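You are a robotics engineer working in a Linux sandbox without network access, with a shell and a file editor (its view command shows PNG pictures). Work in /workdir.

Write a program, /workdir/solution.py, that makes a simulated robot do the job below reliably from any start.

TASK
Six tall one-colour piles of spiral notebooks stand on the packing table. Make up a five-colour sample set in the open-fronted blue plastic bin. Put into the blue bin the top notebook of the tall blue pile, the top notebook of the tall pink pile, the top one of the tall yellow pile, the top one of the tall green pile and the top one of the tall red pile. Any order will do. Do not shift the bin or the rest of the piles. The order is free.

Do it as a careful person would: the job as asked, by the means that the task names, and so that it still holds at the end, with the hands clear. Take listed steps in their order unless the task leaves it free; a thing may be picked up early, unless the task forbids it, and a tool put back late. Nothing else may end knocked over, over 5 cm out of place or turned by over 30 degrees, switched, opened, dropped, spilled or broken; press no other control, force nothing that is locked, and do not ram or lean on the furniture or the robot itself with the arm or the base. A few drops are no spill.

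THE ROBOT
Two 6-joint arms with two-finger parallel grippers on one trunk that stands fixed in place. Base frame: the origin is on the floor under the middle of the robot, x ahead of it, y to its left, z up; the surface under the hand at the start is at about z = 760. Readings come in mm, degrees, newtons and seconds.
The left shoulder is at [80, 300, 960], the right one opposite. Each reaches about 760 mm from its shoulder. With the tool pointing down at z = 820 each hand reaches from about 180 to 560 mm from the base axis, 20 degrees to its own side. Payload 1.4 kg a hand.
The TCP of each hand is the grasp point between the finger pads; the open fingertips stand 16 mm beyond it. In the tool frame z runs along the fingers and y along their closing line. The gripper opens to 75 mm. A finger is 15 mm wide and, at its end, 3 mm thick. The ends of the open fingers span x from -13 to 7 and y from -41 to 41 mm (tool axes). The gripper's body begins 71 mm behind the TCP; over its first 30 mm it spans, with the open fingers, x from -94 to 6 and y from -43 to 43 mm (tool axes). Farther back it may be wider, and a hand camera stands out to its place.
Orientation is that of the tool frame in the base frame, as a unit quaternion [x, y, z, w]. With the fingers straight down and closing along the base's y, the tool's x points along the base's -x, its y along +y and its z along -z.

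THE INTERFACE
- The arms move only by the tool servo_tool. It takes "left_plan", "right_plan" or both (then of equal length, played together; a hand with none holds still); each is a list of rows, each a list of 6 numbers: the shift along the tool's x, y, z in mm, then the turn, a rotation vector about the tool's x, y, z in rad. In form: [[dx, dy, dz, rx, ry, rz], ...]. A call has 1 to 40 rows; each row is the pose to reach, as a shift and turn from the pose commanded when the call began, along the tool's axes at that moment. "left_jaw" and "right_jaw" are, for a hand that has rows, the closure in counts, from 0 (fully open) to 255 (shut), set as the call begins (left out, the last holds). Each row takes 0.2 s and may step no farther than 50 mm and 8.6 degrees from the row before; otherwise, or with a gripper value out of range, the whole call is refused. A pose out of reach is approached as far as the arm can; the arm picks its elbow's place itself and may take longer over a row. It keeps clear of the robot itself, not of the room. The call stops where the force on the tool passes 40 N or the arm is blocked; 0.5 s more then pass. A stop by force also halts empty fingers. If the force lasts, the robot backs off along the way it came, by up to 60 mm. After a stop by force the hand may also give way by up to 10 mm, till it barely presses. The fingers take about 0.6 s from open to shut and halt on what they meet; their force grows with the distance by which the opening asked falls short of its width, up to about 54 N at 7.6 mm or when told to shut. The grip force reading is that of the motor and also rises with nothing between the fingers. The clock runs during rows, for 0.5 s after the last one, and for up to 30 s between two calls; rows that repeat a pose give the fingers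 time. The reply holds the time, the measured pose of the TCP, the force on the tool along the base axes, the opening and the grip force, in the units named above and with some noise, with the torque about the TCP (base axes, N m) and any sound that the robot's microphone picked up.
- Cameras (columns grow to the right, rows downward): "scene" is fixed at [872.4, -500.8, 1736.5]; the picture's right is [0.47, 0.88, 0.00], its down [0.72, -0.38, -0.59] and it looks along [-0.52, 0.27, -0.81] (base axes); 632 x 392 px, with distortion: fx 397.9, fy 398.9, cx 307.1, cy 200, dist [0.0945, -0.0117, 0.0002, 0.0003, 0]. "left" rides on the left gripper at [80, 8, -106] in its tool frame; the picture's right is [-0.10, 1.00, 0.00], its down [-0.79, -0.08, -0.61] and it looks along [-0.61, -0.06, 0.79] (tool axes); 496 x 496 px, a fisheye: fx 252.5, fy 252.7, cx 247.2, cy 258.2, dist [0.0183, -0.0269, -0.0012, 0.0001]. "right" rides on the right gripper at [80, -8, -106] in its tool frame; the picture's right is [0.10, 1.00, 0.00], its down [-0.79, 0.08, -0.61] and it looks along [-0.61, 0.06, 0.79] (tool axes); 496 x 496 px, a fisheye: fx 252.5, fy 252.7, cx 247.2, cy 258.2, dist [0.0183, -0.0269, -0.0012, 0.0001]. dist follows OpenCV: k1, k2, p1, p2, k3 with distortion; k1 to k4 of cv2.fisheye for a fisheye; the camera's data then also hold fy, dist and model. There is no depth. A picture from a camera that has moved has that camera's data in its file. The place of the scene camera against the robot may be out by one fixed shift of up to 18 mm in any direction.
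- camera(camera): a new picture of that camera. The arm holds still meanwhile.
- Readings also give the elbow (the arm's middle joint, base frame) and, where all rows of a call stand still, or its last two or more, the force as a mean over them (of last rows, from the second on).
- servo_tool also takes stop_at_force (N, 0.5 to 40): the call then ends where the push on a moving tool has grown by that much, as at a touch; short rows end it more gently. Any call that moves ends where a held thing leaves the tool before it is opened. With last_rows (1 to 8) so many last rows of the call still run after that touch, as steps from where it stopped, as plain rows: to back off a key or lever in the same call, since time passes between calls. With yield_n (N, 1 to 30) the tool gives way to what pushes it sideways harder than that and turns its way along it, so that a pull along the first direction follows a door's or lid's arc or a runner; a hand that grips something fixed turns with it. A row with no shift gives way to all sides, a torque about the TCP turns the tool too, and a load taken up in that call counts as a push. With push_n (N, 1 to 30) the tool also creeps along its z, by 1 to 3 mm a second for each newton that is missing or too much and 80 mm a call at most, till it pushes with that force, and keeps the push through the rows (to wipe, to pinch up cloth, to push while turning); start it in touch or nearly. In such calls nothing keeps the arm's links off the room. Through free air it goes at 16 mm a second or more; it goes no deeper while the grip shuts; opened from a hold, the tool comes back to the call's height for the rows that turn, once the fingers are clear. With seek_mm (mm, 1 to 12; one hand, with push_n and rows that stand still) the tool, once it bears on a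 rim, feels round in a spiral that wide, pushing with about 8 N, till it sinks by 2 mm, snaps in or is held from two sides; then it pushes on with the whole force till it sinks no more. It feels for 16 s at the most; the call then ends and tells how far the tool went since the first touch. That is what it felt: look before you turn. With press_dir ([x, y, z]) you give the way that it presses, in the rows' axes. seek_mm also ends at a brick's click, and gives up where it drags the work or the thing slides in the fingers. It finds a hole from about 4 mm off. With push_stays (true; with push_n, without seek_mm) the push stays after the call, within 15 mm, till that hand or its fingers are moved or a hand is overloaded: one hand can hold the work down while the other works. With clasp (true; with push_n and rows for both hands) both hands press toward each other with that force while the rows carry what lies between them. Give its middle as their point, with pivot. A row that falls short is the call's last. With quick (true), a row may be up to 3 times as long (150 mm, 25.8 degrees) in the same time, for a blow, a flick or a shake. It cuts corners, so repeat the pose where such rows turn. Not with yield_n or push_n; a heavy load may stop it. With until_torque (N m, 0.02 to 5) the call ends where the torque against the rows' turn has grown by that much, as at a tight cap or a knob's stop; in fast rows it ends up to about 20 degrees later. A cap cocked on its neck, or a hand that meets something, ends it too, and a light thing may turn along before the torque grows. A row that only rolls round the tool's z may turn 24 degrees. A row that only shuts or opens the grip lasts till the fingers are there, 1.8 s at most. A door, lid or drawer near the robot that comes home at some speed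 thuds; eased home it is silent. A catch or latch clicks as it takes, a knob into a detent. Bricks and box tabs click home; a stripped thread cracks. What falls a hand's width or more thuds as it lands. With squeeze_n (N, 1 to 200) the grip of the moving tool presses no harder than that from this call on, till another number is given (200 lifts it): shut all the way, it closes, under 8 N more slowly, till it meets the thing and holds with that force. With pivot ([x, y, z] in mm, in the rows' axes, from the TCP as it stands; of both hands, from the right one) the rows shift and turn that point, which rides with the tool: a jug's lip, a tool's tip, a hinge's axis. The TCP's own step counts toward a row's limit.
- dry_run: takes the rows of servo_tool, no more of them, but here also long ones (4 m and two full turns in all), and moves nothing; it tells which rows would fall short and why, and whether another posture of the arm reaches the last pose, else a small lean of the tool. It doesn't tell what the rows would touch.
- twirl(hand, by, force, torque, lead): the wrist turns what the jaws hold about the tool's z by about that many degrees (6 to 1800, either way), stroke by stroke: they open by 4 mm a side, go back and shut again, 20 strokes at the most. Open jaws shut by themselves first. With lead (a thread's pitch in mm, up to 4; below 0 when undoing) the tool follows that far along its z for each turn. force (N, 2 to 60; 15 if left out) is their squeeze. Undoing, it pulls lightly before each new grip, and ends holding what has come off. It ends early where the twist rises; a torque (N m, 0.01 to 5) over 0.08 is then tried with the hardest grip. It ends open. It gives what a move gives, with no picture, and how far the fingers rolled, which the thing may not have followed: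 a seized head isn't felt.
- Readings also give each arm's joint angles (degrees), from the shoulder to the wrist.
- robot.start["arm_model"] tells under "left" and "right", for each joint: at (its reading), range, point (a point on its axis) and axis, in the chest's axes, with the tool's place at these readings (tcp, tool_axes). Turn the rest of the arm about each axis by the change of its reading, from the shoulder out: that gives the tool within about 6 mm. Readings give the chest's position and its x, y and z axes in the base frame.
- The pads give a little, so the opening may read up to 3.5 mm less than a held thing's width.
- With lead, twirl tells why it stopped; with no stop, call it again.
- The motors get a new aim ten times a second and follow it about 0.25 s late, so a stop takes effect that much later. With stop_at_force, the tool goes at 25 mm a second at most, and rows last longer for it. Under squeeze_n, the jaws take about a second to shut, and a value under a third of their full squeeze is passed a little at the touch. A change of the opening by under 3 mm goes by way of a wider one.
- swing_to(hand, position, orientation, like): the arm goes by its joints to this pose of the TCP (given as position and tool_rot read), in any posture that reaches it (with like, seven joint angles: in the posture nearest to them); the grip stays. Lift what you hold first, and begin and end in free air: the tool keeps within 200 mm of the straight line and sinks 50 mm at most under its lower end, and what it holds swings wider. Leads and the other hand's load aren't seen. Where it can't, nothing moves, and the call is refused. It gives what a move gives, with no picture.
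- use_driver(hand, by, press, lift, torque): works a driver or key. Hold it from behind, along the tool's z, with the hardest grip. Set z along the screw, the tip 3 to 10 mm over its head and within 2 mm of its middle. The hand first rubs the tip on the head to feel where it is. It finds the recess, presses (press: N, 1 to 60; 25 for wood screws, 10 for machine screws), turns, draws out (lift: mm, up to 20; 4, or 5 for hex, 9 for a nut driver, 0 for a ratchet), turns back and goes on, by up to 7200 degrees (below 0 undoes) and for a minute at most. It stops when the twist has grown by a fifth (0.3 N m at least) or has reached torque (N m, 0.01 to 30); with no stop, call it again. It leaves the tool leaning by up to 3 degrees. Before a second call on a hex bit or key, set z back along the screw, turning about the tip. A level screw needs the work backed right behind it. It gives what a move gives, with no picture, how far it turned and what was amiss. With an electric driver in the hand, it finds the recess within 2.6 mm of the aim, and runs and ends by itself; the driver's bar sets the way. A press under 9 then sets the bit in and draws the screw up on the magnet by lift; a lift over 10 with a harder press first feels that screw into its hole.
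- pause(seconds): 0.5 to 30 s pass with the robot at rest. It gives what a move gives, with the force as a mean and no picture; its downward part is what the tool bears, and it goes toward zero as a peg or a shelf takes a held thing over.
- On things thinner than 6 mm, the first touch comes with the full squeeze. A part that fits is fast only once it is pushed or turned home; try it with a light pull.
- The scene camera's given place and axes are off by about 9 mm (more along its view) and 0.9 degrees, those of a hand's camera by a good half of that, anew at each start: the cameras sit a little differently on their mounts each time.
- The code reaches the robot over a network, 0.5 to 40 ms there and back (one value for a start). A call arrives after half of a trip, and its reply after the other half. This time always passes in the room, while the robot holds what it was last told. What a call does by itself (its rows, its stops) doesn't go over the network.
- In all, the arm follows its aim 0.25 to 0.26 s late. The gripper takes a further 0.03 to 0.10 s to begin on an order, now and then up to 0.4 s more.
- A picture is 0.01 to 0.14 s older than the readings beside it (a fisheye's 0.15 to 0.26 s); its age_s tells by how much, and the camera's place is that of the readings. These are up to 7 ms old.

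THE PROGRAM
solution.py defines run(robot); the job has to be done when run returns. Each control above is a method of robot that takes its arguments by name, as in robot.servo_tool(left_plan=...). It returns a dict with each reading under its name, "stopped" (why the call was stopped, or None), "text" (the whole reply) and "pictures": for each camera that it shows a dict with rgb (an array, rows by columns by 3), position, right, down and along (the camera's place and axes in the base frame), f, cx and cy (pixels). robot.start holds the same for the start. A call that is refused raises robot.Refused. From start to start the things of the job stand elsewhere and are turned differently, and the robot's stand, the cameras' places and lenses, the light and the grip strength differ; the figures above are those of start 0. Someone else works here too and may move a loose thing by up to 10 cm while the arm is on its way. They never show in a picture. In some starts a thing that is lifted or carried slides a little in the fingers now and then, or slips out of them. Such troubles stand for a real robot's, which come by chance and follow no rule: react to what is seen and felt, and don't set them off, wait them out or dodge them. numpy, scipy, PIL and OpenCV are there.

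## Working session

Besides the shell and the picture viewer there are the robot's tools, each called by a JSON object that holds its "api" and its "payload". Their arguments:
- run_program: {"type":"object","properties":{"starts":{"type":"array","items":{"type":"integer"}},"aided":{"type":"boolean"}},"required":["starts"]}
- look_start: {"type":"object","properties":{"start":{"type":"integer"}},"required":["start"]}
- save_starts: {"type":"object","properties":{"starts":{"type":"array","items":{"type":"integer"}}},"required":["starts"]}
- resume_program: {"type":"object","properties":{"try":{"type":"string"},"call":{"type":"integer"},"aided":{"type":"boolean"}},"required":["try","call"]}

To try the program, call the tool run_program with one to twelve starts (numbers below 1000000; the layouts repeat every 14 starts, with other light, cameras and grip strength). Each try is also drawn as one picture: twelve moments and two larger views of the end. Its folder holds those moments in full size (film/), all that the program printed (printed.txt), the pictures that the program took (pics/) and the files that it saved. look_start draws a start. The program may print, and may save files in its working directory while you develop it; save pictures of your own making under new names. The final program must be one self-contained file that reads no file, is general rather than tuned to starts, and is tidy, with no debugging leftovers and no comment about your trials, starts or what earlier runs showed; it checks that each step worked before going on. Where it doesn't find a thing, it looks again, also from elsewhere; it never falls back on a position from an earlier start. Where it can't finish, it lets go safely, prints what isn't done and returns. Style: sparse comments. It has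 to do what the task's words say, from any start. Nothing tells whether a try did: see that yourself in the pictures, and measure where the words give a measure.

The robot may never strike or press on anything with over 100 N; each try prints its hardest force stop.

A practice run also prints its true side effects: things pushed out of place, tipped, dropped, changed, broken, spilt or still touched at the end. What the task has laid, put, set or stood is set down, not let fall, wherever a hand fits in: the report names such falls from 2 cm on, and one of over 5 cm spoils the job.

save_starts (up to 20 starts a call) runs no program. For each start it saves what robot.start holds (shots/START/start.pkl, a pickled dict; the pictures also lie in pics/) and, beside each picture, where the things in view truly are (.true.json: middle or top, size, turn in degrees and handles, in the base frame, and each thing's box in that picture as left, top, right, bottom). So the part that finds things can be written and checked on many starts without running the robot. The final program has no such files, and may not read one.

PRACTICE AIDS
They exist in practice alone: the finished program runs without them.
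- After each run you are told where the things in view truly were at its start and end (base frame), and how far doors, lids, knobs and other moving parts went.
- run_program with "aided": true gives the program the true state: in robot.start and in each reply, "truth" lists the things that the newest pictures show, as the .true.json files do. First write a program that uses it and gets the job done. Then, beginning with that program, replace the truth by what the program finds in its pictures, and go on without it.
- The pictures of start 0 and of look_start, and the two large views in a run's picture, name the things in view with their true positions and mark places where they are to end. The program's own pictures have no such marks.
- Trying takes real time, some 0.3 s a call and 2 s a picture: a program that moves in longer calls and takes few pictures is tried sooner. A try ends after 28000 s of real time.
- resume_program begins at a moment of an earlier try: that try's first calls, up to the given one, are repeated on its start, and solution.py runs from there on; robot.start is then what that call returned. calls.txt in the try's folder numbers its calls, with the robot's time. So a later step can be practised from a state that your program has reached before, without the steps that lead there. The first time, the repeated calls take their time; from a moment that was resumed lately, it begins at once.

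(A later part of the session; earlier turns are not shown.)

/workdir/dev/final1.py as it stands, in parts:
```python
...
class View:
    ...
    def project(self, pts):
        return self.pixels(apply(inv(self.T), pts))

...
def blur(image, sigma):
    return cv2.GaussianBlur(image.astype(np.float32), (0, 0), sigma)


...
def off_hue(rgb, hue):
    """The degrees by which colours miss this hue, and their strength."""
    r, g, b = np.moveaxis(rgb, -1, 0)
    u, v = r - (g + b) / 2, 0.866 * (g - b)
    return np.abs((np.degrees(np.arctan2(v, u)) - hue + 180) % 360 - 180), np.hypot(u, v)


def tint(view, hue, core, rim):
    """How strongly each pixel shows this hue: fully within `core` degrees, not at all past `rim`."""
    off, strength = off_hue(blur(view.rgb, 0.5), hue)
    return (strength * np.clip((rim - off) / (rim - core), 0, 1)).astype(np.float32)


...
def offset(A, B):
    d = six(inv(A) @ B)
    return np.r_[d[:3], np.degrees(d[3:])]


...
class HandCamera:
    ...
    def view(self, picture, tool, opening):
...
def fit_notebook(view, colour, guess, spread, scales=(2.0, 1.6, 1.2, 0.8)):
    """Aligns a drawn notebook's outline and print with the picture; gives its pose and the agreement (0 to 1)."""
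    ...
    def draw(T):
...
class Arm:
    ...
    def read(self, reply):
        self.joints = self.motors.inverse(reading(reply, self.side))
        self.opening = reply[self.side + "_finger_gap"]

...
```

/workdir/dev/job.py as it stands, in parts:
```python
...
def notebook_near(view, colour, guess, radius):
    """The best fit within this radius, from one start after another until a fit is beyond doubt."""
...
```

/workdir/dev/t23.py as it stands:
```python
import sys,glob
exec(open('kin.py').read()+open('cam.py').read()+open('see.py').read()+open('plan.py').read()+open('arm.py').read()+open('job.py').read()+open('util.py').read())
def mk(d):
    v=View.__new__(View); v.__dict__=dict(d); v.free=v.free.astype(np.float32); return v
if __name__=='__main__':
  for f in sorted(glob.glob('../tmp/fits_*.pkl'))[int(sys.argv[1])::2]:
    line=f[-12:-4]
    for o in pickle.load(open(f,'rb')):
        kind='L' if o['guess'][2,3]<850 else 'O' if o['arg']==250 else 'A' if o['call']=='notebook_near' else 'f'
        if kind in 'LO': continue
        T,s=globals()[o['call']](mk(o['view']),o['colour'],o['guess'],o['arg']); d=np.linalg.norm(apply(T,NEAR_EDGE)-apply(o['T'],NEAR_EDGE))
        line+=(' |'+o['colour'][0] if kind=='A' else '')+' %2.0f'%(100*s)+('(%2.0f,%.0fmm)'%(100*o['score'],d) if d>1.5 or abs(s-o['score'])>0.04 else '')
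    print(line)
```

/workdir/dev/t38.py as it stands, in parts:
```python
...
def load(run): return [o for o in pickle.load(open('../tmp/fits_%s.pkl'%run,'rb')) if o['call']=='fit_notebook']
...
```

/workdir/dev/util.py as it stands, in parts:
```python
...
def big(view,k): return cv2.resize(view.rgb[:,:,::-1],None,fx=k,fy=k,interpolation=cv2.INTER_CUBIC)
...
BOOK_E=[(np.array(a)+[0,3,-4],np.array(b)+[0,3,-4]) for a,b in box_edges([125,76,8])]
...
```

```bash
cd /workdir/dev; cat > t79.py <<'E'
__name__='x'; exec(open('t23.py').read())
O=[o for o in pickle.load(open('../tmp/set_021_start148.pkl','rb')) if o['colour']=='yellow']
ref=[o for o in O if o['i']==158][0]['T']; ims=[];ims2=[]
for i in (66,140,158,160):
    o=[o for o in O if o['i']==i][0]; v=mk(o['view'])
    for sc in ((2.0,1.6,1.2,0.8),(1.4,1.1,0.8)):
        T,s=fit_notebook(v,'yellow',ref,[10,10,10,3,3,4],scales=sc); print(i,sc,round(s,2),offset(ref,T))
    c=(v.project(ref[:3,3])*2).astype(int); c=np.clip(c,200,992-200)
    im=big(v,2); ims.append(im[c[1]-200:c[1]+200,c[0]-200:c[0]+200])
    t=cv2.cvtColor(np.clip(cv2.resize(tint(v,53,16,27),None,fx=2,fy=2,interpolation=cv2.INTER_CUBIC)*1.6,0,255).astype(np.uint8),cv2.COLOR_GRAY2BGR); draw(t,v,T,BOOK_E,(0,0,255),2); ims2.append(t[c[1]-200:c[1]+200,c[0]-200:c[0]+200])
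cv2.imwrite('../tmp/a.png',np.vstack([np.hstack(ims),np.hstack(ims2)]))
E
python3 t79.py
```

```text
66 (2.0, 1.6, 1.2, 0.8) 0.09 [  1.8   6.9 -15.2   2.4   5.7   4.5]
66 (1.4, 1.1, 0.8) 0.8 [ 0.  -0.9  4.1 -0.9 -0.1  0.6]
140 (2.0, 1.6, 1.2, 0.8) 0.06 [  7.3   8.9 -38.7   8.   -0.1   3.7]
140 (1.4, 1.1, 0.8) 0.0 [0. 0. 0. 0. 0. 0.]
158 (2.0, 1.6, 1.2, 0.8) 0.78 [ 0.5 -1.  -1.4 -1.   0.4 -0.6]
158 (1.4, 1.1, 0.8) 0.79 [-1.   1.1  1.3  0.6  0.4  0.5]
160 (2.0, 1.6, 1.2, 0.8) 0.36 [ 11.9   5.2 -13.5   2.3   2.9   2.9]
160 (1.4, 1.1, 0.8) 0.0 [0. 0. 0. 0. 0. 0.]
```

View /workdir/tmp/a.png

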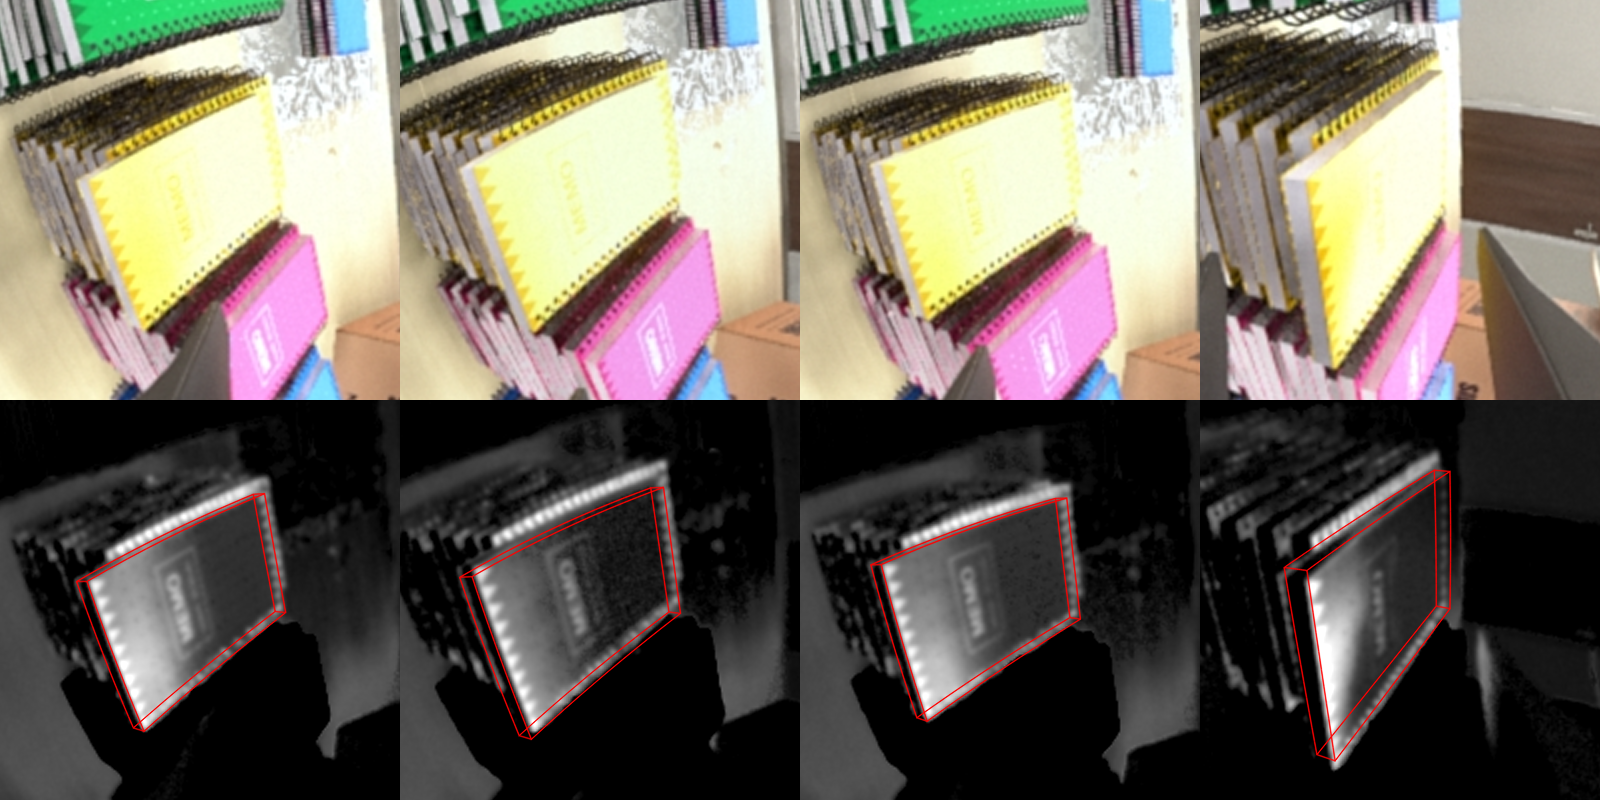

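```bash
cd /workdir/dev; cat > t80.py <<'E'
__name__='x'; exec(open('t23.py').read())
cv2.setNumThreads(1)
FLOOR=0
def tint(view, hue, core, rim):
    rgb=blur(view.rgb, 0.5)
    off, strength = off_hue(rgb, hue)
    burnt=np.clip((np.median(rgb,-1)-238)/12,0,1)*np.clip(strength/15,0,1)
    strength=np.maximum(strength,FLOOR*burnt)
    return (strength * np.clip((rim - off) / (rim - core), 0, 1)).astype(np.float32)
O=[o for o in pickle.load(open('../tmp/set_021_start148.pkl','rb')) if o['colour']=='yellow']
ref=[o for o in O if o['i']==158][0]['T']
for FLOOR in (70,100,130):
  for i in (66,140,158,160):
    o=[o for o in O if o['i']==i][0]; v=mk(o['view'])
    T,s=fit_notebook(v,'yellow',ref,[10,10,10,3,3,4]); T2,s2=notebook_near(v,'yellow',o['guess'],60); print(FLOOR,i,round(s,2),offset(ref,T),round(s2,2),offset(ref,T2))
E
python3 t80.py
```

```text
70 66 0.79 [-0.5 -0.2  4.9 -0.8 -0.4  1. ] 0.79 [-0.5 -0.2  4.9 -0.8 -0.4  1.1]
70 140 0.06 [  7.5  12.6 -22.3   8.5  -0.5   5.1] 0.0 [  3.4 -37.7  14.9  -1.6   2.6  -1.7]
70 158 0.75 [-0.9  1.7  1.9  0.5 -0.6  1.2] 0.78 [-1.   1.5  1.1  0.3  0.1  1. ]
70 160 0.81 [-3.8 -1.6  0.7  0.1  0.9 -0. ] 0.81 [-3.7 -1.7  0.7  0.1  0.9 -0.1]
100 66 0.7 [-0.9  0.7  6.8  0.4 -1.8  1.7] 0.8 [-0.4 -0.3  4.6 -0.4 -0.4  1.1]
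100 140 0.06 [  3.6  14.5 -12.3   8.   -2.4   5.3] 0.0 [  3.4 -37.7  14.9  -1.6   2.6  -1.7]
100 158 0.43 [-3.3  5.1  6.1  2.1 -1.8  3.5] 0.77 [-1.1  1.6  1.1  0.8  0.2  1.1]
100 160 0.85 [-4.7  0.2  1.3  0.6  1.   0.9] 0.85 [-4.7  0.2  1.3  0.6  1.   0.9]
130 66 0.37 [-3.3  4.4 10.7  2.4 -2.7  3.9] 0.8 [-0.5 -0.3  4.6  0.1 -0.4  1.1]
130 140 0.7 [ 1.3  2.1 -0.5 -1.3  0.9 -0.5] 0.46 [ 7.4 -4.7 -6.2  4.5 -2.   3.2]
130 158 0.3 [-4.6  6.7  7.8  3.  -1.8  4.4] 0.76 [-1.1  1.6  0.8  1.1  0.3  1.1]
130 160 0.86 [-5.1  0.8  1.4  0.9  1.1  1.2] 0.86 [-5.1  0.8  1.4  0.9  1.1  1.2]
```

```bash
cd /workdir/dev && cat build.sh && sh build.sh final && python3 lint.py; wc -l *.py | tail -100 | head -20; wc -l kin.py cam.py see.py plan.py arm.py job.py
```

```text
cd /workdir/dev
if [ "$1" = final ]; then cat kin.py cam.py see.py plan.py arm.py job.py | python3 strip.py > ../solution.py
else cat kin.py cam.py see.py plan.py arm.py job.py dbg.py > ../solution.py; fi
1308 lines; long: []
[] False
   360 job3.py
   383 job4.py
   131 kin.py
    19 lint.py
    10 mont.py
     8 old_tool_axes.py
   201 plan.py
    36 replay.py
   398 see.py
   351 see0.py
   357 seeA.py
   353 seeB.py
   353 seeC.py
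   357 seeD.py
   359 seeE.py
     8 show.py
    15 stats.py
     2 strip.py
    27 sw.py
    33 t1.py
  131 kin.py
   51 cam.py
  398 see.py
  201 plan.py
  132 arm.py
  418 job.py
 1331 total
```

```bash
cd /workdir/dev && cat kin.py cam.py
```

```text
"""Pinches the top notebook of five piles by its overhanging end and lays each one into the blue bin."""
from collections import namedtuple
from contextlib import contextmanager
from itertools import cycle, islice, product

import cv2
import numpy as np
from scipy.optimize import least_squares
from scipy.spatial.transform import Rotation as Rot

AHEAD, LEFT, UP = np.eye(3)


def unit(v):
    return np.asarray(v, float) / np.linalg.norm(v)


def turn(axis, deg):
    return cv2.Rodrigues(unit(axis) * np.radians(deg))[0]


def cross(a, b):
    return np.array([a[1] * b[2] - a[2] * b[1], a[2] * b[0] - a[0] * b[2], a[0] * b[1] - a[1] * b[0]])


def pose(R, p):
    T = np.eye(4)
    T[:3, :3], T[:3, 3] = R, p
    return T


def shift(x=0.0, y=0.0, z=0.0):
    return pose(np.eye(3), [x, y, z])


def spin(axis, deg, about=(0.0, 0.0, 0.0)):
    R = turn(axis, deg)
    return pose(R, about - R @ about)


def inv(T):
    return pose(T[:3, :3].T, -T[:3, :3].T @ T[:3, 3])


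def apply(T, pts):
    return np.asarray(pts, float) @ T[:3, :3].T + T[:3, 3]


def six(T):
    return np.r_[T[:3, 3], Rot.from_matrix(T[:3, :3]).as_rotvec()]


def from_six(v):
    return pose(cv2.Rodrigues(np.array(v[3:], float))[0], v[:3])


def gap(A, B):
    d = six(inv(A) @ B)
    return np.linalg.norm(d[:3]), np.degrees(np.linalg.norm(d[3:]))


def between(A, B, share):
    return A @ from_six(six(inv(A) @ B) * share)


def heading_of(T):
    return np.degrees(np.arctan2(T[1, 0], T[0, 0]))


def levelled(T):
    return pose(turn(UP, heading_of(T)), T[:3, 3])


class Kinematics:
    """Joints as read, in degrees: yaw, upper arm, elbow, wrist pitch, wrist side, roll; `bias` makes them true."""
    UPPER, FORE, LINK, CRANK = 264.0, 252.2, 74.0, 13.8
    WRIST = np.array([-44.0, 0.0, -166.3])
    LOW = np.array([-140.0, -88, 20, -88, -88, -118])
    HIGH = np.array([140.0, 118, 175, 88, 88, 118])

    def __init__(self, side):
        self.foot = np.array([60.0, 300.0 if side == "left" else -300.0, 960.0])
        self.bias = np.zeros(6)

    def frames(self, q):
        q = q + self.bias
        yaw = turn(UP, q[0])
        out, normal = yaw[:, 0], yaw[:, 1]

        def along(deg):
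            return out * np.sin(np.radians(deg)) + UP * np.cos(np.radians(deg))

        shoulder = self.foot + 20 * out
        elbow = shoulder + self.UPPER * along(q[1])
        pitch = elbow + self.FORE * along(q[1] + q[2] - self.CRANK)
        link = along(q[1] + q[2] + q[3])
        wrist = pitch + self.LINK * link
        across = cross(normal, link)
        R = turn(across, q[4]) @ np.array([across, normal, link]).T @ turn(UP, q[5])
        return shoulder, elbow, pitch, wrist, across, pose(R, wrist - R @ self.WRIST)

    def forward(self, q):
        return self.frames(q)[-1]

    def inverse(self, T):
        R = T[:3, :3]
        w = apply(T, self.WRIST) - self.foot
        yaw = np.arctan2(w[1], w[0])
        out = np.array([np.cos(yaw), np.sin(yaw), 0.0])
        normal = cross(UP, out)
        total = np.arctan2(R[:, 2] @ out, R[2, 2]) % (2 * np.pi)
        link = out * np.sin(total) + UP * np.cos(total)
        side = -np.degrees(np.arcsin(np.clip(R[:, 2] @ normal, -1, 1)))
        across = cross(normal, link)
        roll = np.degrees(np.arctan2(-across @ R[:, 1], across @ R[:, 0]))
        d = w - 20 * out - self.LINK * link
        r = np.linalg.norm(d)
        c = np.clip((r * r - self.UPPER ** 2 - self.FORE ** 2) / (2 * self.UPPER * self.FORE), -1, 1)
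        bend = np.arccos(c)
        upper = np.arctan2(d @ out, d[2]) - np.arctan2(self.FORE * np.sin(bend), self.UPPER + self.FORE * c)
        upper, elbow = np.degrees(upper), np.degrees(bend) + self.CRANK
        return np.array([np.degrees(yaw), upper, elbow, np.degrees(total) - upper - elbow, side, roll]) - self.bias

    def margin(self, T):
        """Degrees left to the nearest joint limit or to the stretched elbow."""
        q = self.inverse(T)
        return min((q - self.LOW).min(), (self.HIGH - q).min(), q[2] + min(0, self.bias[2]) - self.CRANK - 15)


def reading(reply, side):
    return pose(Rot.from_quat(reply[side + "_tool_rot"]).as_matrix(), reply[side + "_position"])


class View:
    """One picture with its lens; `T` takes camera coordinates to the base frame."""

    def __init__(self, pic):
        self.rgb = np.ascontiguousarray(pic["rgb"])
        u, _, vt = np.linalg.svd(np.c_[pic["right"], pic["down"], pic["along"]])
        self.T = pose(u @ vt, pic["position"])
        self.f = np.array([pic["f"], pic.get("fy", pic["f"])])
        self.c = np.array([pic["cx"], pic["cy"]])
        self.dist = np.array(pic.get("dist", np.zeros(5)), float)
        self.fisheye = pic.get("model") == "fisheye"
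        self.free = np.ones(self.rgb.shape[:2], np.float32)
        self.K = np.array([[self.f[0], 0, self.c[0]], [0, self.f[1], self.c[1]], [0, 0, 1]])

    def pixels(self, p):
        """Pixels of points given in camera coordinates."""
        x, y, z = p[..., 0], p[..., 1], p[..., 2]
        k = self.dist
        if self.fisheye:
            r = np.maximum(np.hypot(x, y), 1e-9)
            t = np.arctan2(r, z)
            t2 = np.minimum(t * t, 2.0)
            s = t * (1 + t2 * (k[0] + t2 * (k[1] + t2 * (k[2] + t2 * k[3])))) / r
            return np.stack([x * s, y * s], -1) * self.f + self.c
        x, y = x / np.maximum(z, 1e-3), y / np.maximum(z, 1e-3)
        r2 = np.minimum(x * x + y * y, 2.0)
        s = 1 + r2 * (k[0] + r2 * (k[1] + r2 * k[4]))
        return np.stack([x * s + 2 * k[2] * x * y + k[3] * (r2 + 2 * x * x),
                         y * s + k[2] * (r2 + 2 * y * y) + 2 * k[3] * x * y], -1) * self.f + self.c

    def project(self, pts):
        return self.pixels(apply(inv(self.T), pts))

    def rays(self, uv):
        """Unit rays through pixels, in camera coordinates."""
        uv = np.asarray(uv, float).reshape(-1, 2)
        if self.fisheye:
            d = (uv - self.c) / self.f
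            r = np.maximum(np.linalg.norm(d, axis=1), 1e-9)
            t = np.linspace(0, 1.4, 300)
            k = self.dist
            t = np.interp(r, t * (1 + k[0] * t ** 2 + k[1] * t ** 4 + k[2] * t ** 6 + k[3] * t ** 8), t)
            return np.c_[d * (np.sin(t) / r)[:, None], np.cos(t)]
        d = np.c_[cv2.undistortPoints(uv[:, None], self.K, self.dist)[:, 0], np.ones(len(uv))]
        return d / np.linalg.norm(d, axis=1)[:, None]

    def on_level(self, uv, z):
        d = self.rays(uv) @ self.T[:3, :3].T
        return self.T[:3, 3] + d * ((z - self.T[2, 3]) / np.minimum(d[:, 2], -1e-3))[:, None]
```

```bash
cd /workdir/dev && cat see.py
```

```text
def sample(image, uv):
    flat = uv.reshape(-1, uv.shape[-2], 2).astype(np.float32)
    return cv2.remap(image, flat, None, cv2.INTER_LINEAR).reshape(uv.shape[:-1] + image.shape[2:])


def blur(image, sigma):
    return cv2.GaussianBlur(image.astype(np.float32), (0, 0), sigma)


def masked_blur(image, mask, sigma):
    return blur(image * mask, sigma) / np.maximum(blur(mask, sigma), 1e-3)


def sharpened(image):
    return image.astype(np.float32) - blur(image, 4)


def gradients(image):
    return cv2.Sobel(image, -1, 1, 0) / 8, cv2.Sobel(image, -1, 0, 1) / 8


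def off_hue(rgb, hue):
    """The degrees by which colours miss this hue, and their strength."""
    r, g, b = np.moveaxis(rgb, -1, 0)
    u, v = r - (g + b) / 2, 0.866 * (g - b)
    return np.abs((np.degrees(np.arctan2(v, u)) - hue + 180) % 360 - 180), np.hypot(u, v)


def tint(view, hue, core, rim):
    """How strongly each pixel shows this hue: fully within `core` degrees, not at all past `rim`."""
    off, strength = off_hue(blur(view.rgb, 0.5), hue)
    return (strength * np.clip((rim - off) / (rim - core), 0, 1)).astype(np.float32)


def along_lines(lines, spacing):
    points, directions = [], []
    for a, b in np.array(lines, float):
        n = max(2, int(np.linalg.norm(b - a) / spacing))
        points.append(a + (b - a) * ((np.arange(n) + 0.5) / n)[:, None])
        directions.append(np.tile(unit(b - a), (n, 1)))
    return np.vstack(points), np.vstack(directions)


def with_normals(view, T, points, directions):
    """Pixels and image normals of edge points; T takes them to camera coordinates."""
    uv = view.pixels(apply(T, points))
    t = view.pixels(apply(T, points + directions)) - uv
    return uv, t[:, ::-1] * [1, -1] / np.maximum(np.linalg.norm(t, axis=1, keepdims=True), 1e-9)


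def flow(view, T, points):
    """Pixel motion of points for each mm and degree that their frame T moves."""
    base = view.pixels(apply(T, points))
    steps = np.diag([1, 1, 1] + [np.radians(1)] * 3) * 0.1
    return np.stack([(view.pixels(apply(T @ from_six(s), points)) - base) * 10 for s in steps], -1)


def moved(T, step):
    return T @ from_six(np.r_[step[:3], np.radians(step[3:])])


def offset(A, B):
    d = six(inv(A) @ B)
    return np.r_[d[:3], np.degrees(d[3:])]


def solve_step(J, residual, weight, drift, spread):
    """One Gauss-Newton step with a prior; `drift` is how far the pose has left the prior."""
    stiff = 1 / np.square(spread)
    H = (J.T * weight) @ J + np.diag(stiff)
    return np.linalg.solve(H, (J.T * weight) @ residual - stiff * drift)


def misfit(seen, drawn, use, gain, tolerance):
    """The drawn image's slope, its error and a weight that falls for outliers, at the pixels in use."""
    slope = np.stack([g[use] for g in gradients(drawn.astype(np.float32))], 1) / gain
    error = (seen - drawn)[use] / gain
    return slope, error, 1 / (1 + (error / tolerance) ** 2)


def nearest_edge(response, uv, normals, reach):
    """Signed distance to the best edge along each normal, and its strength."""
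    o = np.arange(-reach, reach + 0.01, 0.25)
    r = response(uv[:, None] + o[:, None] * normals[:, None], normals[:, None])
    j = (r * np.exp(-0.5 * (o / reach) ** 2)).argmax(1)
    return o[j], r[np.arange(len(j)), j] * (np.abs(o[j]) < reach)


class HandCamera:
    """Keeps the camera's true place on the gripper, found from the outline of the open fingers."""
    OUTER = [(4.7, 40.3, 16), (5.3, 44.6, -11.2), (6.3, 59.9, -51)]
    PAD_NEAR = [(4.3, 37.5, 16), (5.9, 40.6, -56)]
    PAD_FAR = [(-10.1, 37.4, 10.5), (-49.4, 39.8, -34.2)]

    def __init__(self, picture, tool):
        self.given = inv(tool) @ View(picture).T
        self.mount = self.given
        self.edges = []
        lines = np.array([self.OUTER[:2], self.OUTER[1:], self.PAD_NEAR, self.PAD_FAR])
        self.points, self.directions = along_lines(np.r_[lines, lines * [1, -1, 1]], 3.0)

    def response(self, uv, n):
        each = [np.linalg.norm(sample(gx, uv) * n[..., :1] + sample(gy, uv) * n[..., 1:], axis=-1)
                for gx, gy in self.edges]
        return np.mean(np.sqrt(np.minimum(each, 1.0)), 0) ** 2

    def calibrate(self, view):
        self.edges.append(gradients(blur(np.sqrt(view.rgb + 8.0), 1.0)))
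        T0 = inv(self.given)
        _, n = with_normals(view, T0, self.points, self.directions)
        grid = np.mgrid[-13.5:14:1.5, -13.5:14:1.5, -30:31:2.0].reshape(3, -1).T
        uv = view.pixels(apply(T0, self.points) + grid[:, None])
        T = shift(*grid[np.sqrt(self.response(uv, n[None])).mean(1).argmax()]) @ T0
        for reach in (4, 3, 2, 2, 2, 2):
            uv, n = with_normals(view, T, self.points, self.directions)
            miss, strength = nearest_edge(self.response, uv, n, reach)
            weight = np.minimum(strength / 0.3, 1) ** 2 / (1 + (miss / 0.8) ** 2)
            J = np.einsum("ni,nij->nj", n, flow(view, T, self.points))
            T = moved(T, solve_step(J, miss, weight, offset(T0, T), [8, 8, 8, 0.3, 0.3, 0.3]))
        self.mount = inv(T)

    def view(self, picture, tool, opening):
        view = View(picture)
        if opening > 74 and len(self.edges) < 5:
            self.calibrate(view)
        view.T = tool @ self.mount
        y, seen = opening / 2, inv(self.mount)
        finger = np.array([(5, y - 1, 17), (5, y + 4, 17), (-10, y - 1, 12), (-65, y, -55), (7, y + 28, -58),
                           (7, y, -64), (-20, y + 28, -101)])
        body = np.array([(7, s * 62, z) for s in (-1, 1) for z in (-62, -85, -125)] + [(7, 0, -62), (0, 0, -150)])
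        pinched = np.array([(30, 6, 0), (30, -6, 0), (-70, 6, 0), (-70, -6, 0), (70, 9, 135), (70, -9, 135)])
        hidden = np.zeros(view.rgb.shape[:2], np.uint8)
        for part in [finger, finger * [1, -1, 1], body] + [pinched] * (opening < 2 * THICK):
            cv2.fillConvexPoly(hidden, cv2.convexHull(view.pixels(apply(seen, part)).astype(np.int32)), 1)
        rows, columns = np.indices(hidden.shape)
        hidden[np.hypot(columns - view.c[0], rows - view.c[1]) > 1.07 * view.f[0]] = 1
        view.free = 1.0 - cv2.dilate(hidden, np.ones((5, 5), np.uint8)).astype(np.float32)
        return view


# A notebook's frame: x from the label end to the far end, y away from the spiral, origin on the cover.
BOOK_LOW, BOOK_HIGH = np.array([-62.5, -35.0, -8.0]), np.array([62.5, 41.0, 0.0])
LENGTH, THICK = 125.0, 8.0
HUES = {"blue": (196, 16, 26), "pink": (325, 17, 26), "yellow": (53, 9, 20), "green": (134, 18, 45),
        "red": (5, 14, 22)}
DARK_HUES = {"blue": 209, "pink": 334, "yellow": 50, "green": 140, "red": 0, "purple": 290}


def cover_colour(view, book):
    """Names a cover's colour by its darkest spots, whose hue glare does not shift."""
    uv = view.project(apply(book, np.mgrid[-59:60:2.0, -24:38:2.0, 0:1].reshape(3, -1).T))[None]
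    spots = sample(view.rgb, uv)[sample(view.free, uv) > 0.5].astype(float)
    dark = np.median(spots[np.argsort(spots.sum(1))[:len(spots) // 10]], 0)
    return min(DARK_HUES, key=lambda colour: off_hue(dark, DARK_HUES[colour])[0])


def cover_print():
    """A cover at 4 px a mm in three layers: the card, the teeth at its ends and the label. Rows run along y."""
    card, teeth, label = np.ones((304, 500), np.float32), *np.zeros((2, 304, 500), np.float32)

    def px(x, y):
        return int(round(4 * (x + 62.5))), int(round(4 * (y + 35)))

    for y, end in product(np.arange(-35, 40, 7.6), (-1, 1)):
        cv2.fillConvexPoly(teeth, np.array([px(62.5 * end, y), px(54.5 * end, y + 3.8), px(62.5 * end, y + 7.6)]), 1)
    for x in np.arange(-56.5, 58, 6.27):
        cv2.circle(card, px(x, -30.7), 5, 0.05, -1)
        cv2.line(card, px(x, -30.7), px(x + 1, -35), 0.15, 4)
    cv2.rectangle(label, px(-26, -18), px(0, 31), 1, 3)
    cv2.rectangle(label, px(-21.8, -11), px(-13.2, 23.5), 0.5, -1)
    cv2.rectangle(label, px(-7.6, -13), px(-4.6, 25.5), 0.3, -1)
    return blur(np.dstack([card, teeth * card, label]), 1.5)


COVER = cover_print()


def usual_mix(colour):
    """How much of its hue each layer of a cover adds in ordinary light."""
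    return np.array([1, -0.2, -0.2 if colour == "yellow" else -0.8], np.float32)


def ink_mix(colour):
    """How much brighter than the card each layer is; unlike the hue, this keeps its sign in glare."""
    return np.array([0, -1.0, -0.8] if colour == "yellow" else [0, -0.5, 1.0], np.float32)


def fit_notebook(view, colour, guess, spread, scales=(2.0, 1.6, 1.2, 0.8)):
    """Aligns a drawn notebook's outline and print with the picture; gives its pose and the agreement (0 to 1)."""
    camera, (hue, core, rim) = inv(view.T), HUES[colour]
    corners = np.array([(x, y, 0) for x in (-62.5, 0, 62.5) for y in (-35, 41)])
    uv = view.project(apply(guess, corners))
    zoom = min(1.0, np.ptp(uv, axis=0).max() / 110)
    low = np.maximum(uv.min(0) - 26 * zoom, 0).astype(int)
    high = np.minimum(uv.max(0) + 26 * zoom, view.rgb.shape[1::-1]).astype(int)
    if (high - low).min() < 16 or np.ptp(uv, axis=0).max() > 330:
        return guess, 0.0
    window = np.s_[low[1]:high[1], low[0]:high[0]]
    seen, free = tint(view, hue, core + 7, rim + 7)[window], view.free[window]
    bright = np.log(view.rgb[window].mean(-1) + 20)
    fine = np.stack(np.meshgrid(*[np.arange(a, b, 0.5) - 0.25 for a, b in zip(low, high)]), -1)
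    rays = view.rays(fine).reshape(fine.shape[:2] + (3,)).astype(np.float32)

    def halve(image):
        return cv2.resize(image.astype(np.float32), seen.shape[::-1], interpolation=cv2.INTER_AREA)

    def draw(T):
        eye = inv(camera @ T).astype(np.float32)
        d = rays @ eye[:3, :3].T + 1e-9
        a, b = (BOOK_LOW - eye[:3, 3]).astype(np.float32) / d, (BOOK_HIGH - eye[:3, 3]).astype(np.float32) / d
        enter, leave = np.minimum(a, b).max(-1), np.maximum(a, b).min(-1)
        hit = (enter < leave) & (enter > 0)
        spot = np.clip(eye[:3, 3] + d * np.where(hit, enter, np.abs(b[..., 2]))[..., None], BOOK_LOW, BOOK_HIGH)
        cover = hit & (spot[..., 2] > -0.01)
        layers = halve(cover[..., None] * sample(COVER, np.clip(4 * (spot - BOOK_LOW)[..., :2] - 0.5, 0, [499, 303])))
        return layers @ usual_mix(colour), layers, halve(hit), halve(spot)

    def centred(T):
        shade, layers, solid, spot = draw(T)
        pad, match = int(24 * zoom), 0
        whole = cv2.dilate((solid > 0.5).astype(np.uint8), np.ones((3, 3), np.uint8)) * free
        label = (layers[..., 0] > 0.95) * (np.abs(spot[..., :2] - [-13, 6]) < [19, 29]).all(-1) * free
        for image, drawn, mask, share in ((seen, shade, whole, 1.0),
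                                          (sharpened(bright), sharpened(layers @ ink_mix(colour)), label, 0.5)):
            wide = np.pad(blur(image, 1.2), pad, mode="edge")
            alike = cv2.matchTemplate(wide, blur(drawn, 1.2), cv2.TM_CCOEFF_NORMED, mask=mask)
            match = match + share * np.where(np.abs(alike) <= 1, alike, 0)
        row, column = np.unravel_index(match.argmax(), match.shape)
        J = flow(view, camera @ T, corners)[..., :3].mean(0)
        return T @ shift(*np.linalg.pinv(J) @ [column - pad, row - pad])

    T = centred(guess) if scales[0] > 1.5 else guess
    past_spiral = (inv(guess) @ view.T)[1, 3] < -35
    for scale in scales:
        sigma = max(0.7, scale * zoom)
        target = blur(seen, np.sqrt(sigma ** 2 - 0.4))
        for _ in range(4):
            shade, layers, solid, spot = draw(T)
            distance = cv2.distanceTransform((solid < 0.5).astype(np.uint8), cv2.DIST_L2, 3)
            use = (distance < 1 + sigma) & (free > 0.5)
            inner = blur((layers[..., 0] > 0.95) * (spot[..., 1] > -26) * free, 1.2) > 0.9
            if inner.sum() < 100:
                return T, 0.0
            outside = (distance > 1.5 * sigma) * free
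            behind = np.minimum(masked_blur(seen, outside, 2 * sigma), np.median(seen[shade > 0.5])) * (1 - solid)
            u, v = spot[..., 0] / 60, spot[..., 1] / 40
            wired = past_spiral * layers[..., 0] * np.clip((-29.5 - spot[..., 1]) / 1.5, 0, 1)
            light = [shade, solid, layers[..., 1], layers[..., 2], shade * u, shade * v]
            if scale < 1.5:
                light += [shade * u * u, shade * u * v, shade * v * v, wired, wired * u]
            light = [blur(k, sigma) for k in light]
            A, rest = np.stack([k[use] for k in light], 1), (target - blur(behind, sigma))[use]
            damping = np.diag(np.r_[1e-3, len(A) * np.array([0.02, 0.004, 0.001]), np.ones(len(light) - 4)])
            gain = np.linalg.solve(A.T @ A + damping, A.T @ rest)
            if gain[0] < 12:
                return T, 0.0
            model = sum(g * k for g, k in zip(gain, light)) + blur(behind, sigma)
            ink, drawn = (masked_blur(k, inner, sigma) - masked_blur(k, inner, 3 * sigma)
                          for k in (bright, blur(layers @ ink_mix(colour), 0.6)))
            contrast = ink[inner].std() / max(drawn[inner].std(), 1e-6) + 1e-9
            tolerance, emphasis = (0.35, 1.5) if scale > 1.5 else (0.15, 2.2)
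            misfits = [misfit(target, model, use, gain[0], tolerance),
                       misfit(ink, contrast * drawn, inner, contrast / emphasis, 0.25 * emphasis)]
            slope, error, weight = map(np.concatenate, zip(*misfits))
            J = -np.einsum("ni,nij->nj", slope, flow(view, camera @ T, np.r_[spot[use], spot[inner]]))
            T = moved(T, 1.3 * solve_step(J, error, weight / (0.3 * sigma) ** 2, offset(guess, T), spread))
    detail = [(k - blur(k, 4 * sigma))[use] for k in (target, model)]
    outline, printed = np.nan_to_num([np.corrcoef(*detail)[0, 1], np.corrcoef(ink[inner], drawn[inner])[0, 1]])
    return T, float((outline + printed) / 2 * min(1.0, 1.3 * (solid * free).sum() / solid.sum()))


def notebook_places(view, colour, centre, radius, heights, headings, count):
    """The likeliest level poses of a cover, from the picture laid flat at each height."""
    step, size = 2.5, int(2 * (radius + 85) / 2.5)
    art = blur(np.pad(cv2.resize(COVER @ usual_mix(colour), (50, 30), interpolation=cv2.INTER_AREA), 3), 0.8)
    seen = tint(view, *HUES[colour]) * view.free
    grid = (np.indices((size, size))[::-1].transpose(1, 2, 0) - (size - 1) / 2) * step
    found = []
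    for heading, z in product(headings, heights):
        T = pose(turn(UP, heading), [centre[0], centre[1], z])
        flat = blur(sample(seen, view.project(apply(T, np.dstack([grid, 0 * grid[..., 0]])))), 0.8)
        match = cv2.matchTemplate(flat, art, cv2.TM_CCOEFF_NORMED)
        match *= np.clip(cv2.matchTemplate(flat, art, cv2.TM_CCORR) / art.sum() / 70, 0, 1)
        peaks = (match == cv2.dilate(match, np.ones((9, 9), np.uint8))) & (match > 0.3)
        for row, column in np.argwhere(peaks):
            x, y = grid[row, column] + (np.array(art.shape[::-1]) - 1) / 2 * step
            found.append((match[row, column], T @ shift(x, y - 3, 0)))
    best = []
    for score, T in sorted(found, key=lambda f: -f[0]):
        if all(gap(T, other)[0] > 14 or gap(T, other)[1] > 25 for _, other in best):
            best.append((score, T))
            if len(best) == count:
                break
    return best


# The bin's frame: x from the open front to the back wall, origin under the middle of its floor.
BIN_LONG, BIN_WIDE, BIN_TALL, BIN_LIP, BIN_FLOOR = 116.5, 73.5, 125.0, 65.0, 4.0
BIN_HUE, BENCH = (224, 9, 17), 760.0


def bin_walls():
    a, b, h = BIN_LONG, BIN_WIDE, BIN_TALL
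    walls = [[(-a, s * b, 0), (a, s * b, 0), (a, s * b, h), (-a, s * b, h)] for s in (-1, 1)]
    walls += [[(x, -b, 0), (x, b, 0), (x, b, z), (x, -b, z)] for x, z in ((a, h), (-a, BIN_LIP))]
    return np.array(walls + [[(-a, -b, 0), (a, -b, 0), (a, b, 0), (-a, b, 0)]], float)


def bin_outline(view, T):
    walls = bin_walls()
    t = np.linspace(0, 1, 8, endpoint=False)[:, None]
    rims = walls[:, :, None] + (np.roll(walls, -1, 1) - walls)[:, :, None] * t
    mask = np.zeros(view.rgb.shape[:2], np.uint8)
    for rim in view.project(apply(T, rims.reshape(len(walls), -1, 3))):
        cv2.fillPoly(mask, [np.round(np.clip(rim, -2000, 2000) * 8).astype(np.int32)], 1, shift=3)
    return mask.astype(np.float32)


def bin_colours(view):
    """How much each pixel looks like the bin's plastic, and how much like a coloured cover."""
    bright = blur(view.rgb, 0.5).max(-1) + 25
    blue = np.clip((tint(view, *BIN_HUE) / bright - 0.07) / 0.18, 0, 1)
    disc = cv2.getStructuringElement(cv2.MORPH_ELLIPSE, (11, 11) if view.fisheye else (3, 3))
    blue = cv2.morphologyEx(blue.astype(np.float32), cv2.MORPH_CLOSE, disc)
    cover = np.clip((tint(view, 0, 180, 181) / bright - 0.2) / 0.15, 0, 1) * (1 - blue)
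    return blue, cover.astype(np.float32)


def bin_agreement(view, blue, cover, T):
    """Share of the drawn bin that is blue, less the share of its surround that is blue too."""
    mask = bin_outline(view, T)
    width = 2 * int(np.sqrt(mask.sum()) / 14) + 3
    ring = (cv2.dilate(mask, np.ones((width, width), np.uint8)) - mask) * view.free
    mask *= view.free * (1 - 0.8 * cover)
    if mask.sum() < 400:
        return 0.0
    return float((blue * mask).sum() / mask.sum() - (blue * ring).sum() / max(ring.sum(), 1))


def fit_bin(view, blue, guess, spread, reaches):
    """Draws the bin's outline onto the blue in the picture; gives its pose and the share of outline met."""
    walls = bin_walls()[:4]
    points, directions = along_lines([(w[i - 1], w[i]) for w in walls for i in range(4)], 5.0)
    points[:, 2] -= BIN_TALL / 2
    gx, gy = gradients(blur(blue, 1.0))
    clear = cv2.erode(view.free, np.ones((5, 5), np.uint8), borderValue=0)
    up, camera = shift(0, 0, BIN_TALL / 2), inv(view.T)
    T, met = guess @ up, 0.0

    def response(uv, n):
        return -(sample(gx, uv) * n[..., 0] + sample(gy, uv) * n[..., 1]) * sample(clear, uv)

    for reach in reaches:
        mask = bin_outline(view, T @ inv(up))
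        uv, n = with_normals(view, camera @ T, points, directions)
        outward = sample(mask, uv - 2.5 * n) - sample(mask, uv + 2.5 * n)
        use = (np.abs(outward) > 0.8) & (sample(clear, uv) > 0.99)
        if use.sum() < 20:
            return guess, 0.0
        n = n[use] * np.sign(outward[use])[:, None]
        miss, strength = nearest_edge(response, uv[use], n, reach)
        weight = np.clip(strength / 0.15, 0, 1) / (1 + (miss / max(1.0, reach / 2.5)) ** 2) / max(2.0, reach / 2) ** 2
        J = np.einsum("ni,nij->nj", n, flow(view, camera @ T, points[use]))
        T = moved(T, solve_step(J, miss, weight, offset(guess @ up, T), spread))
        met = np.mean((strength > 0.06) & (np.abs(miss) < 2))
    return T @ inv(up), float(met)


def best_bin(view, guesses, spread, rough=(24, 18, 12, 8, 5, 4, 3, 3)):
    """Fits the bin from each guess; gives the best pose and its score (0 to 1)."""
    blue, cover = bin_colours(view)
    best = None, 0.0
    for guess in guesses:
        T, _ = fit_bin(view, blue, guess, spread, rough)
        T, met = fit_bin(view, blue, T, spread, (8, 5, 4, 3, 3))
        score = np.sqrt(met) * bin_agreement(view, blue, cover, T)
        if score > best[1]:
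            best = T, score
    return best


def blue_spots(view):
    """Where on the bench the largest blue patches of a picture would stand."""
    blue = (bin_colours(view)[0] * view.free > 0.5).astype(np.uint8)
    solid = cv2.dilate(cv2.morphologyEx(blue, cv2.MORPH_OPEN, np.ones((3, 3), np.uint8)), np.ones((7, 7), np.uint8))
    _, _, stats, middles = cv2.connectedComponentsWithStats(solid)
    largest = [i for i in 1 + np.argsort(-stats[1:, cv2.CC_STAT_AREA])[:3] if stats[i, cv2.CC_STAT_AREA] > 800]
    return [view.on_level(middles[i], BENCH + BIN_TALL / 2)[0] * [1, 1, 0] + BENCH * UP for i in largest]


def area_in_bin(view, colour, bin_):
    """Square centimetres of this cover colour that show within the bin."""
    grid = np.mgrid[-110:111:4.0, -68:69:4.0, 25:26].reshape(3, -1).T
    uv = view.project(apply(bin_, grid))[None]
    strength = tint(view, *HUES[colour]) / (blur(view.rgb, 0.5).max(-1) + 25)
    return 0.16 * float((sample(strength * view.free, uv) > 0.33).sum())
```

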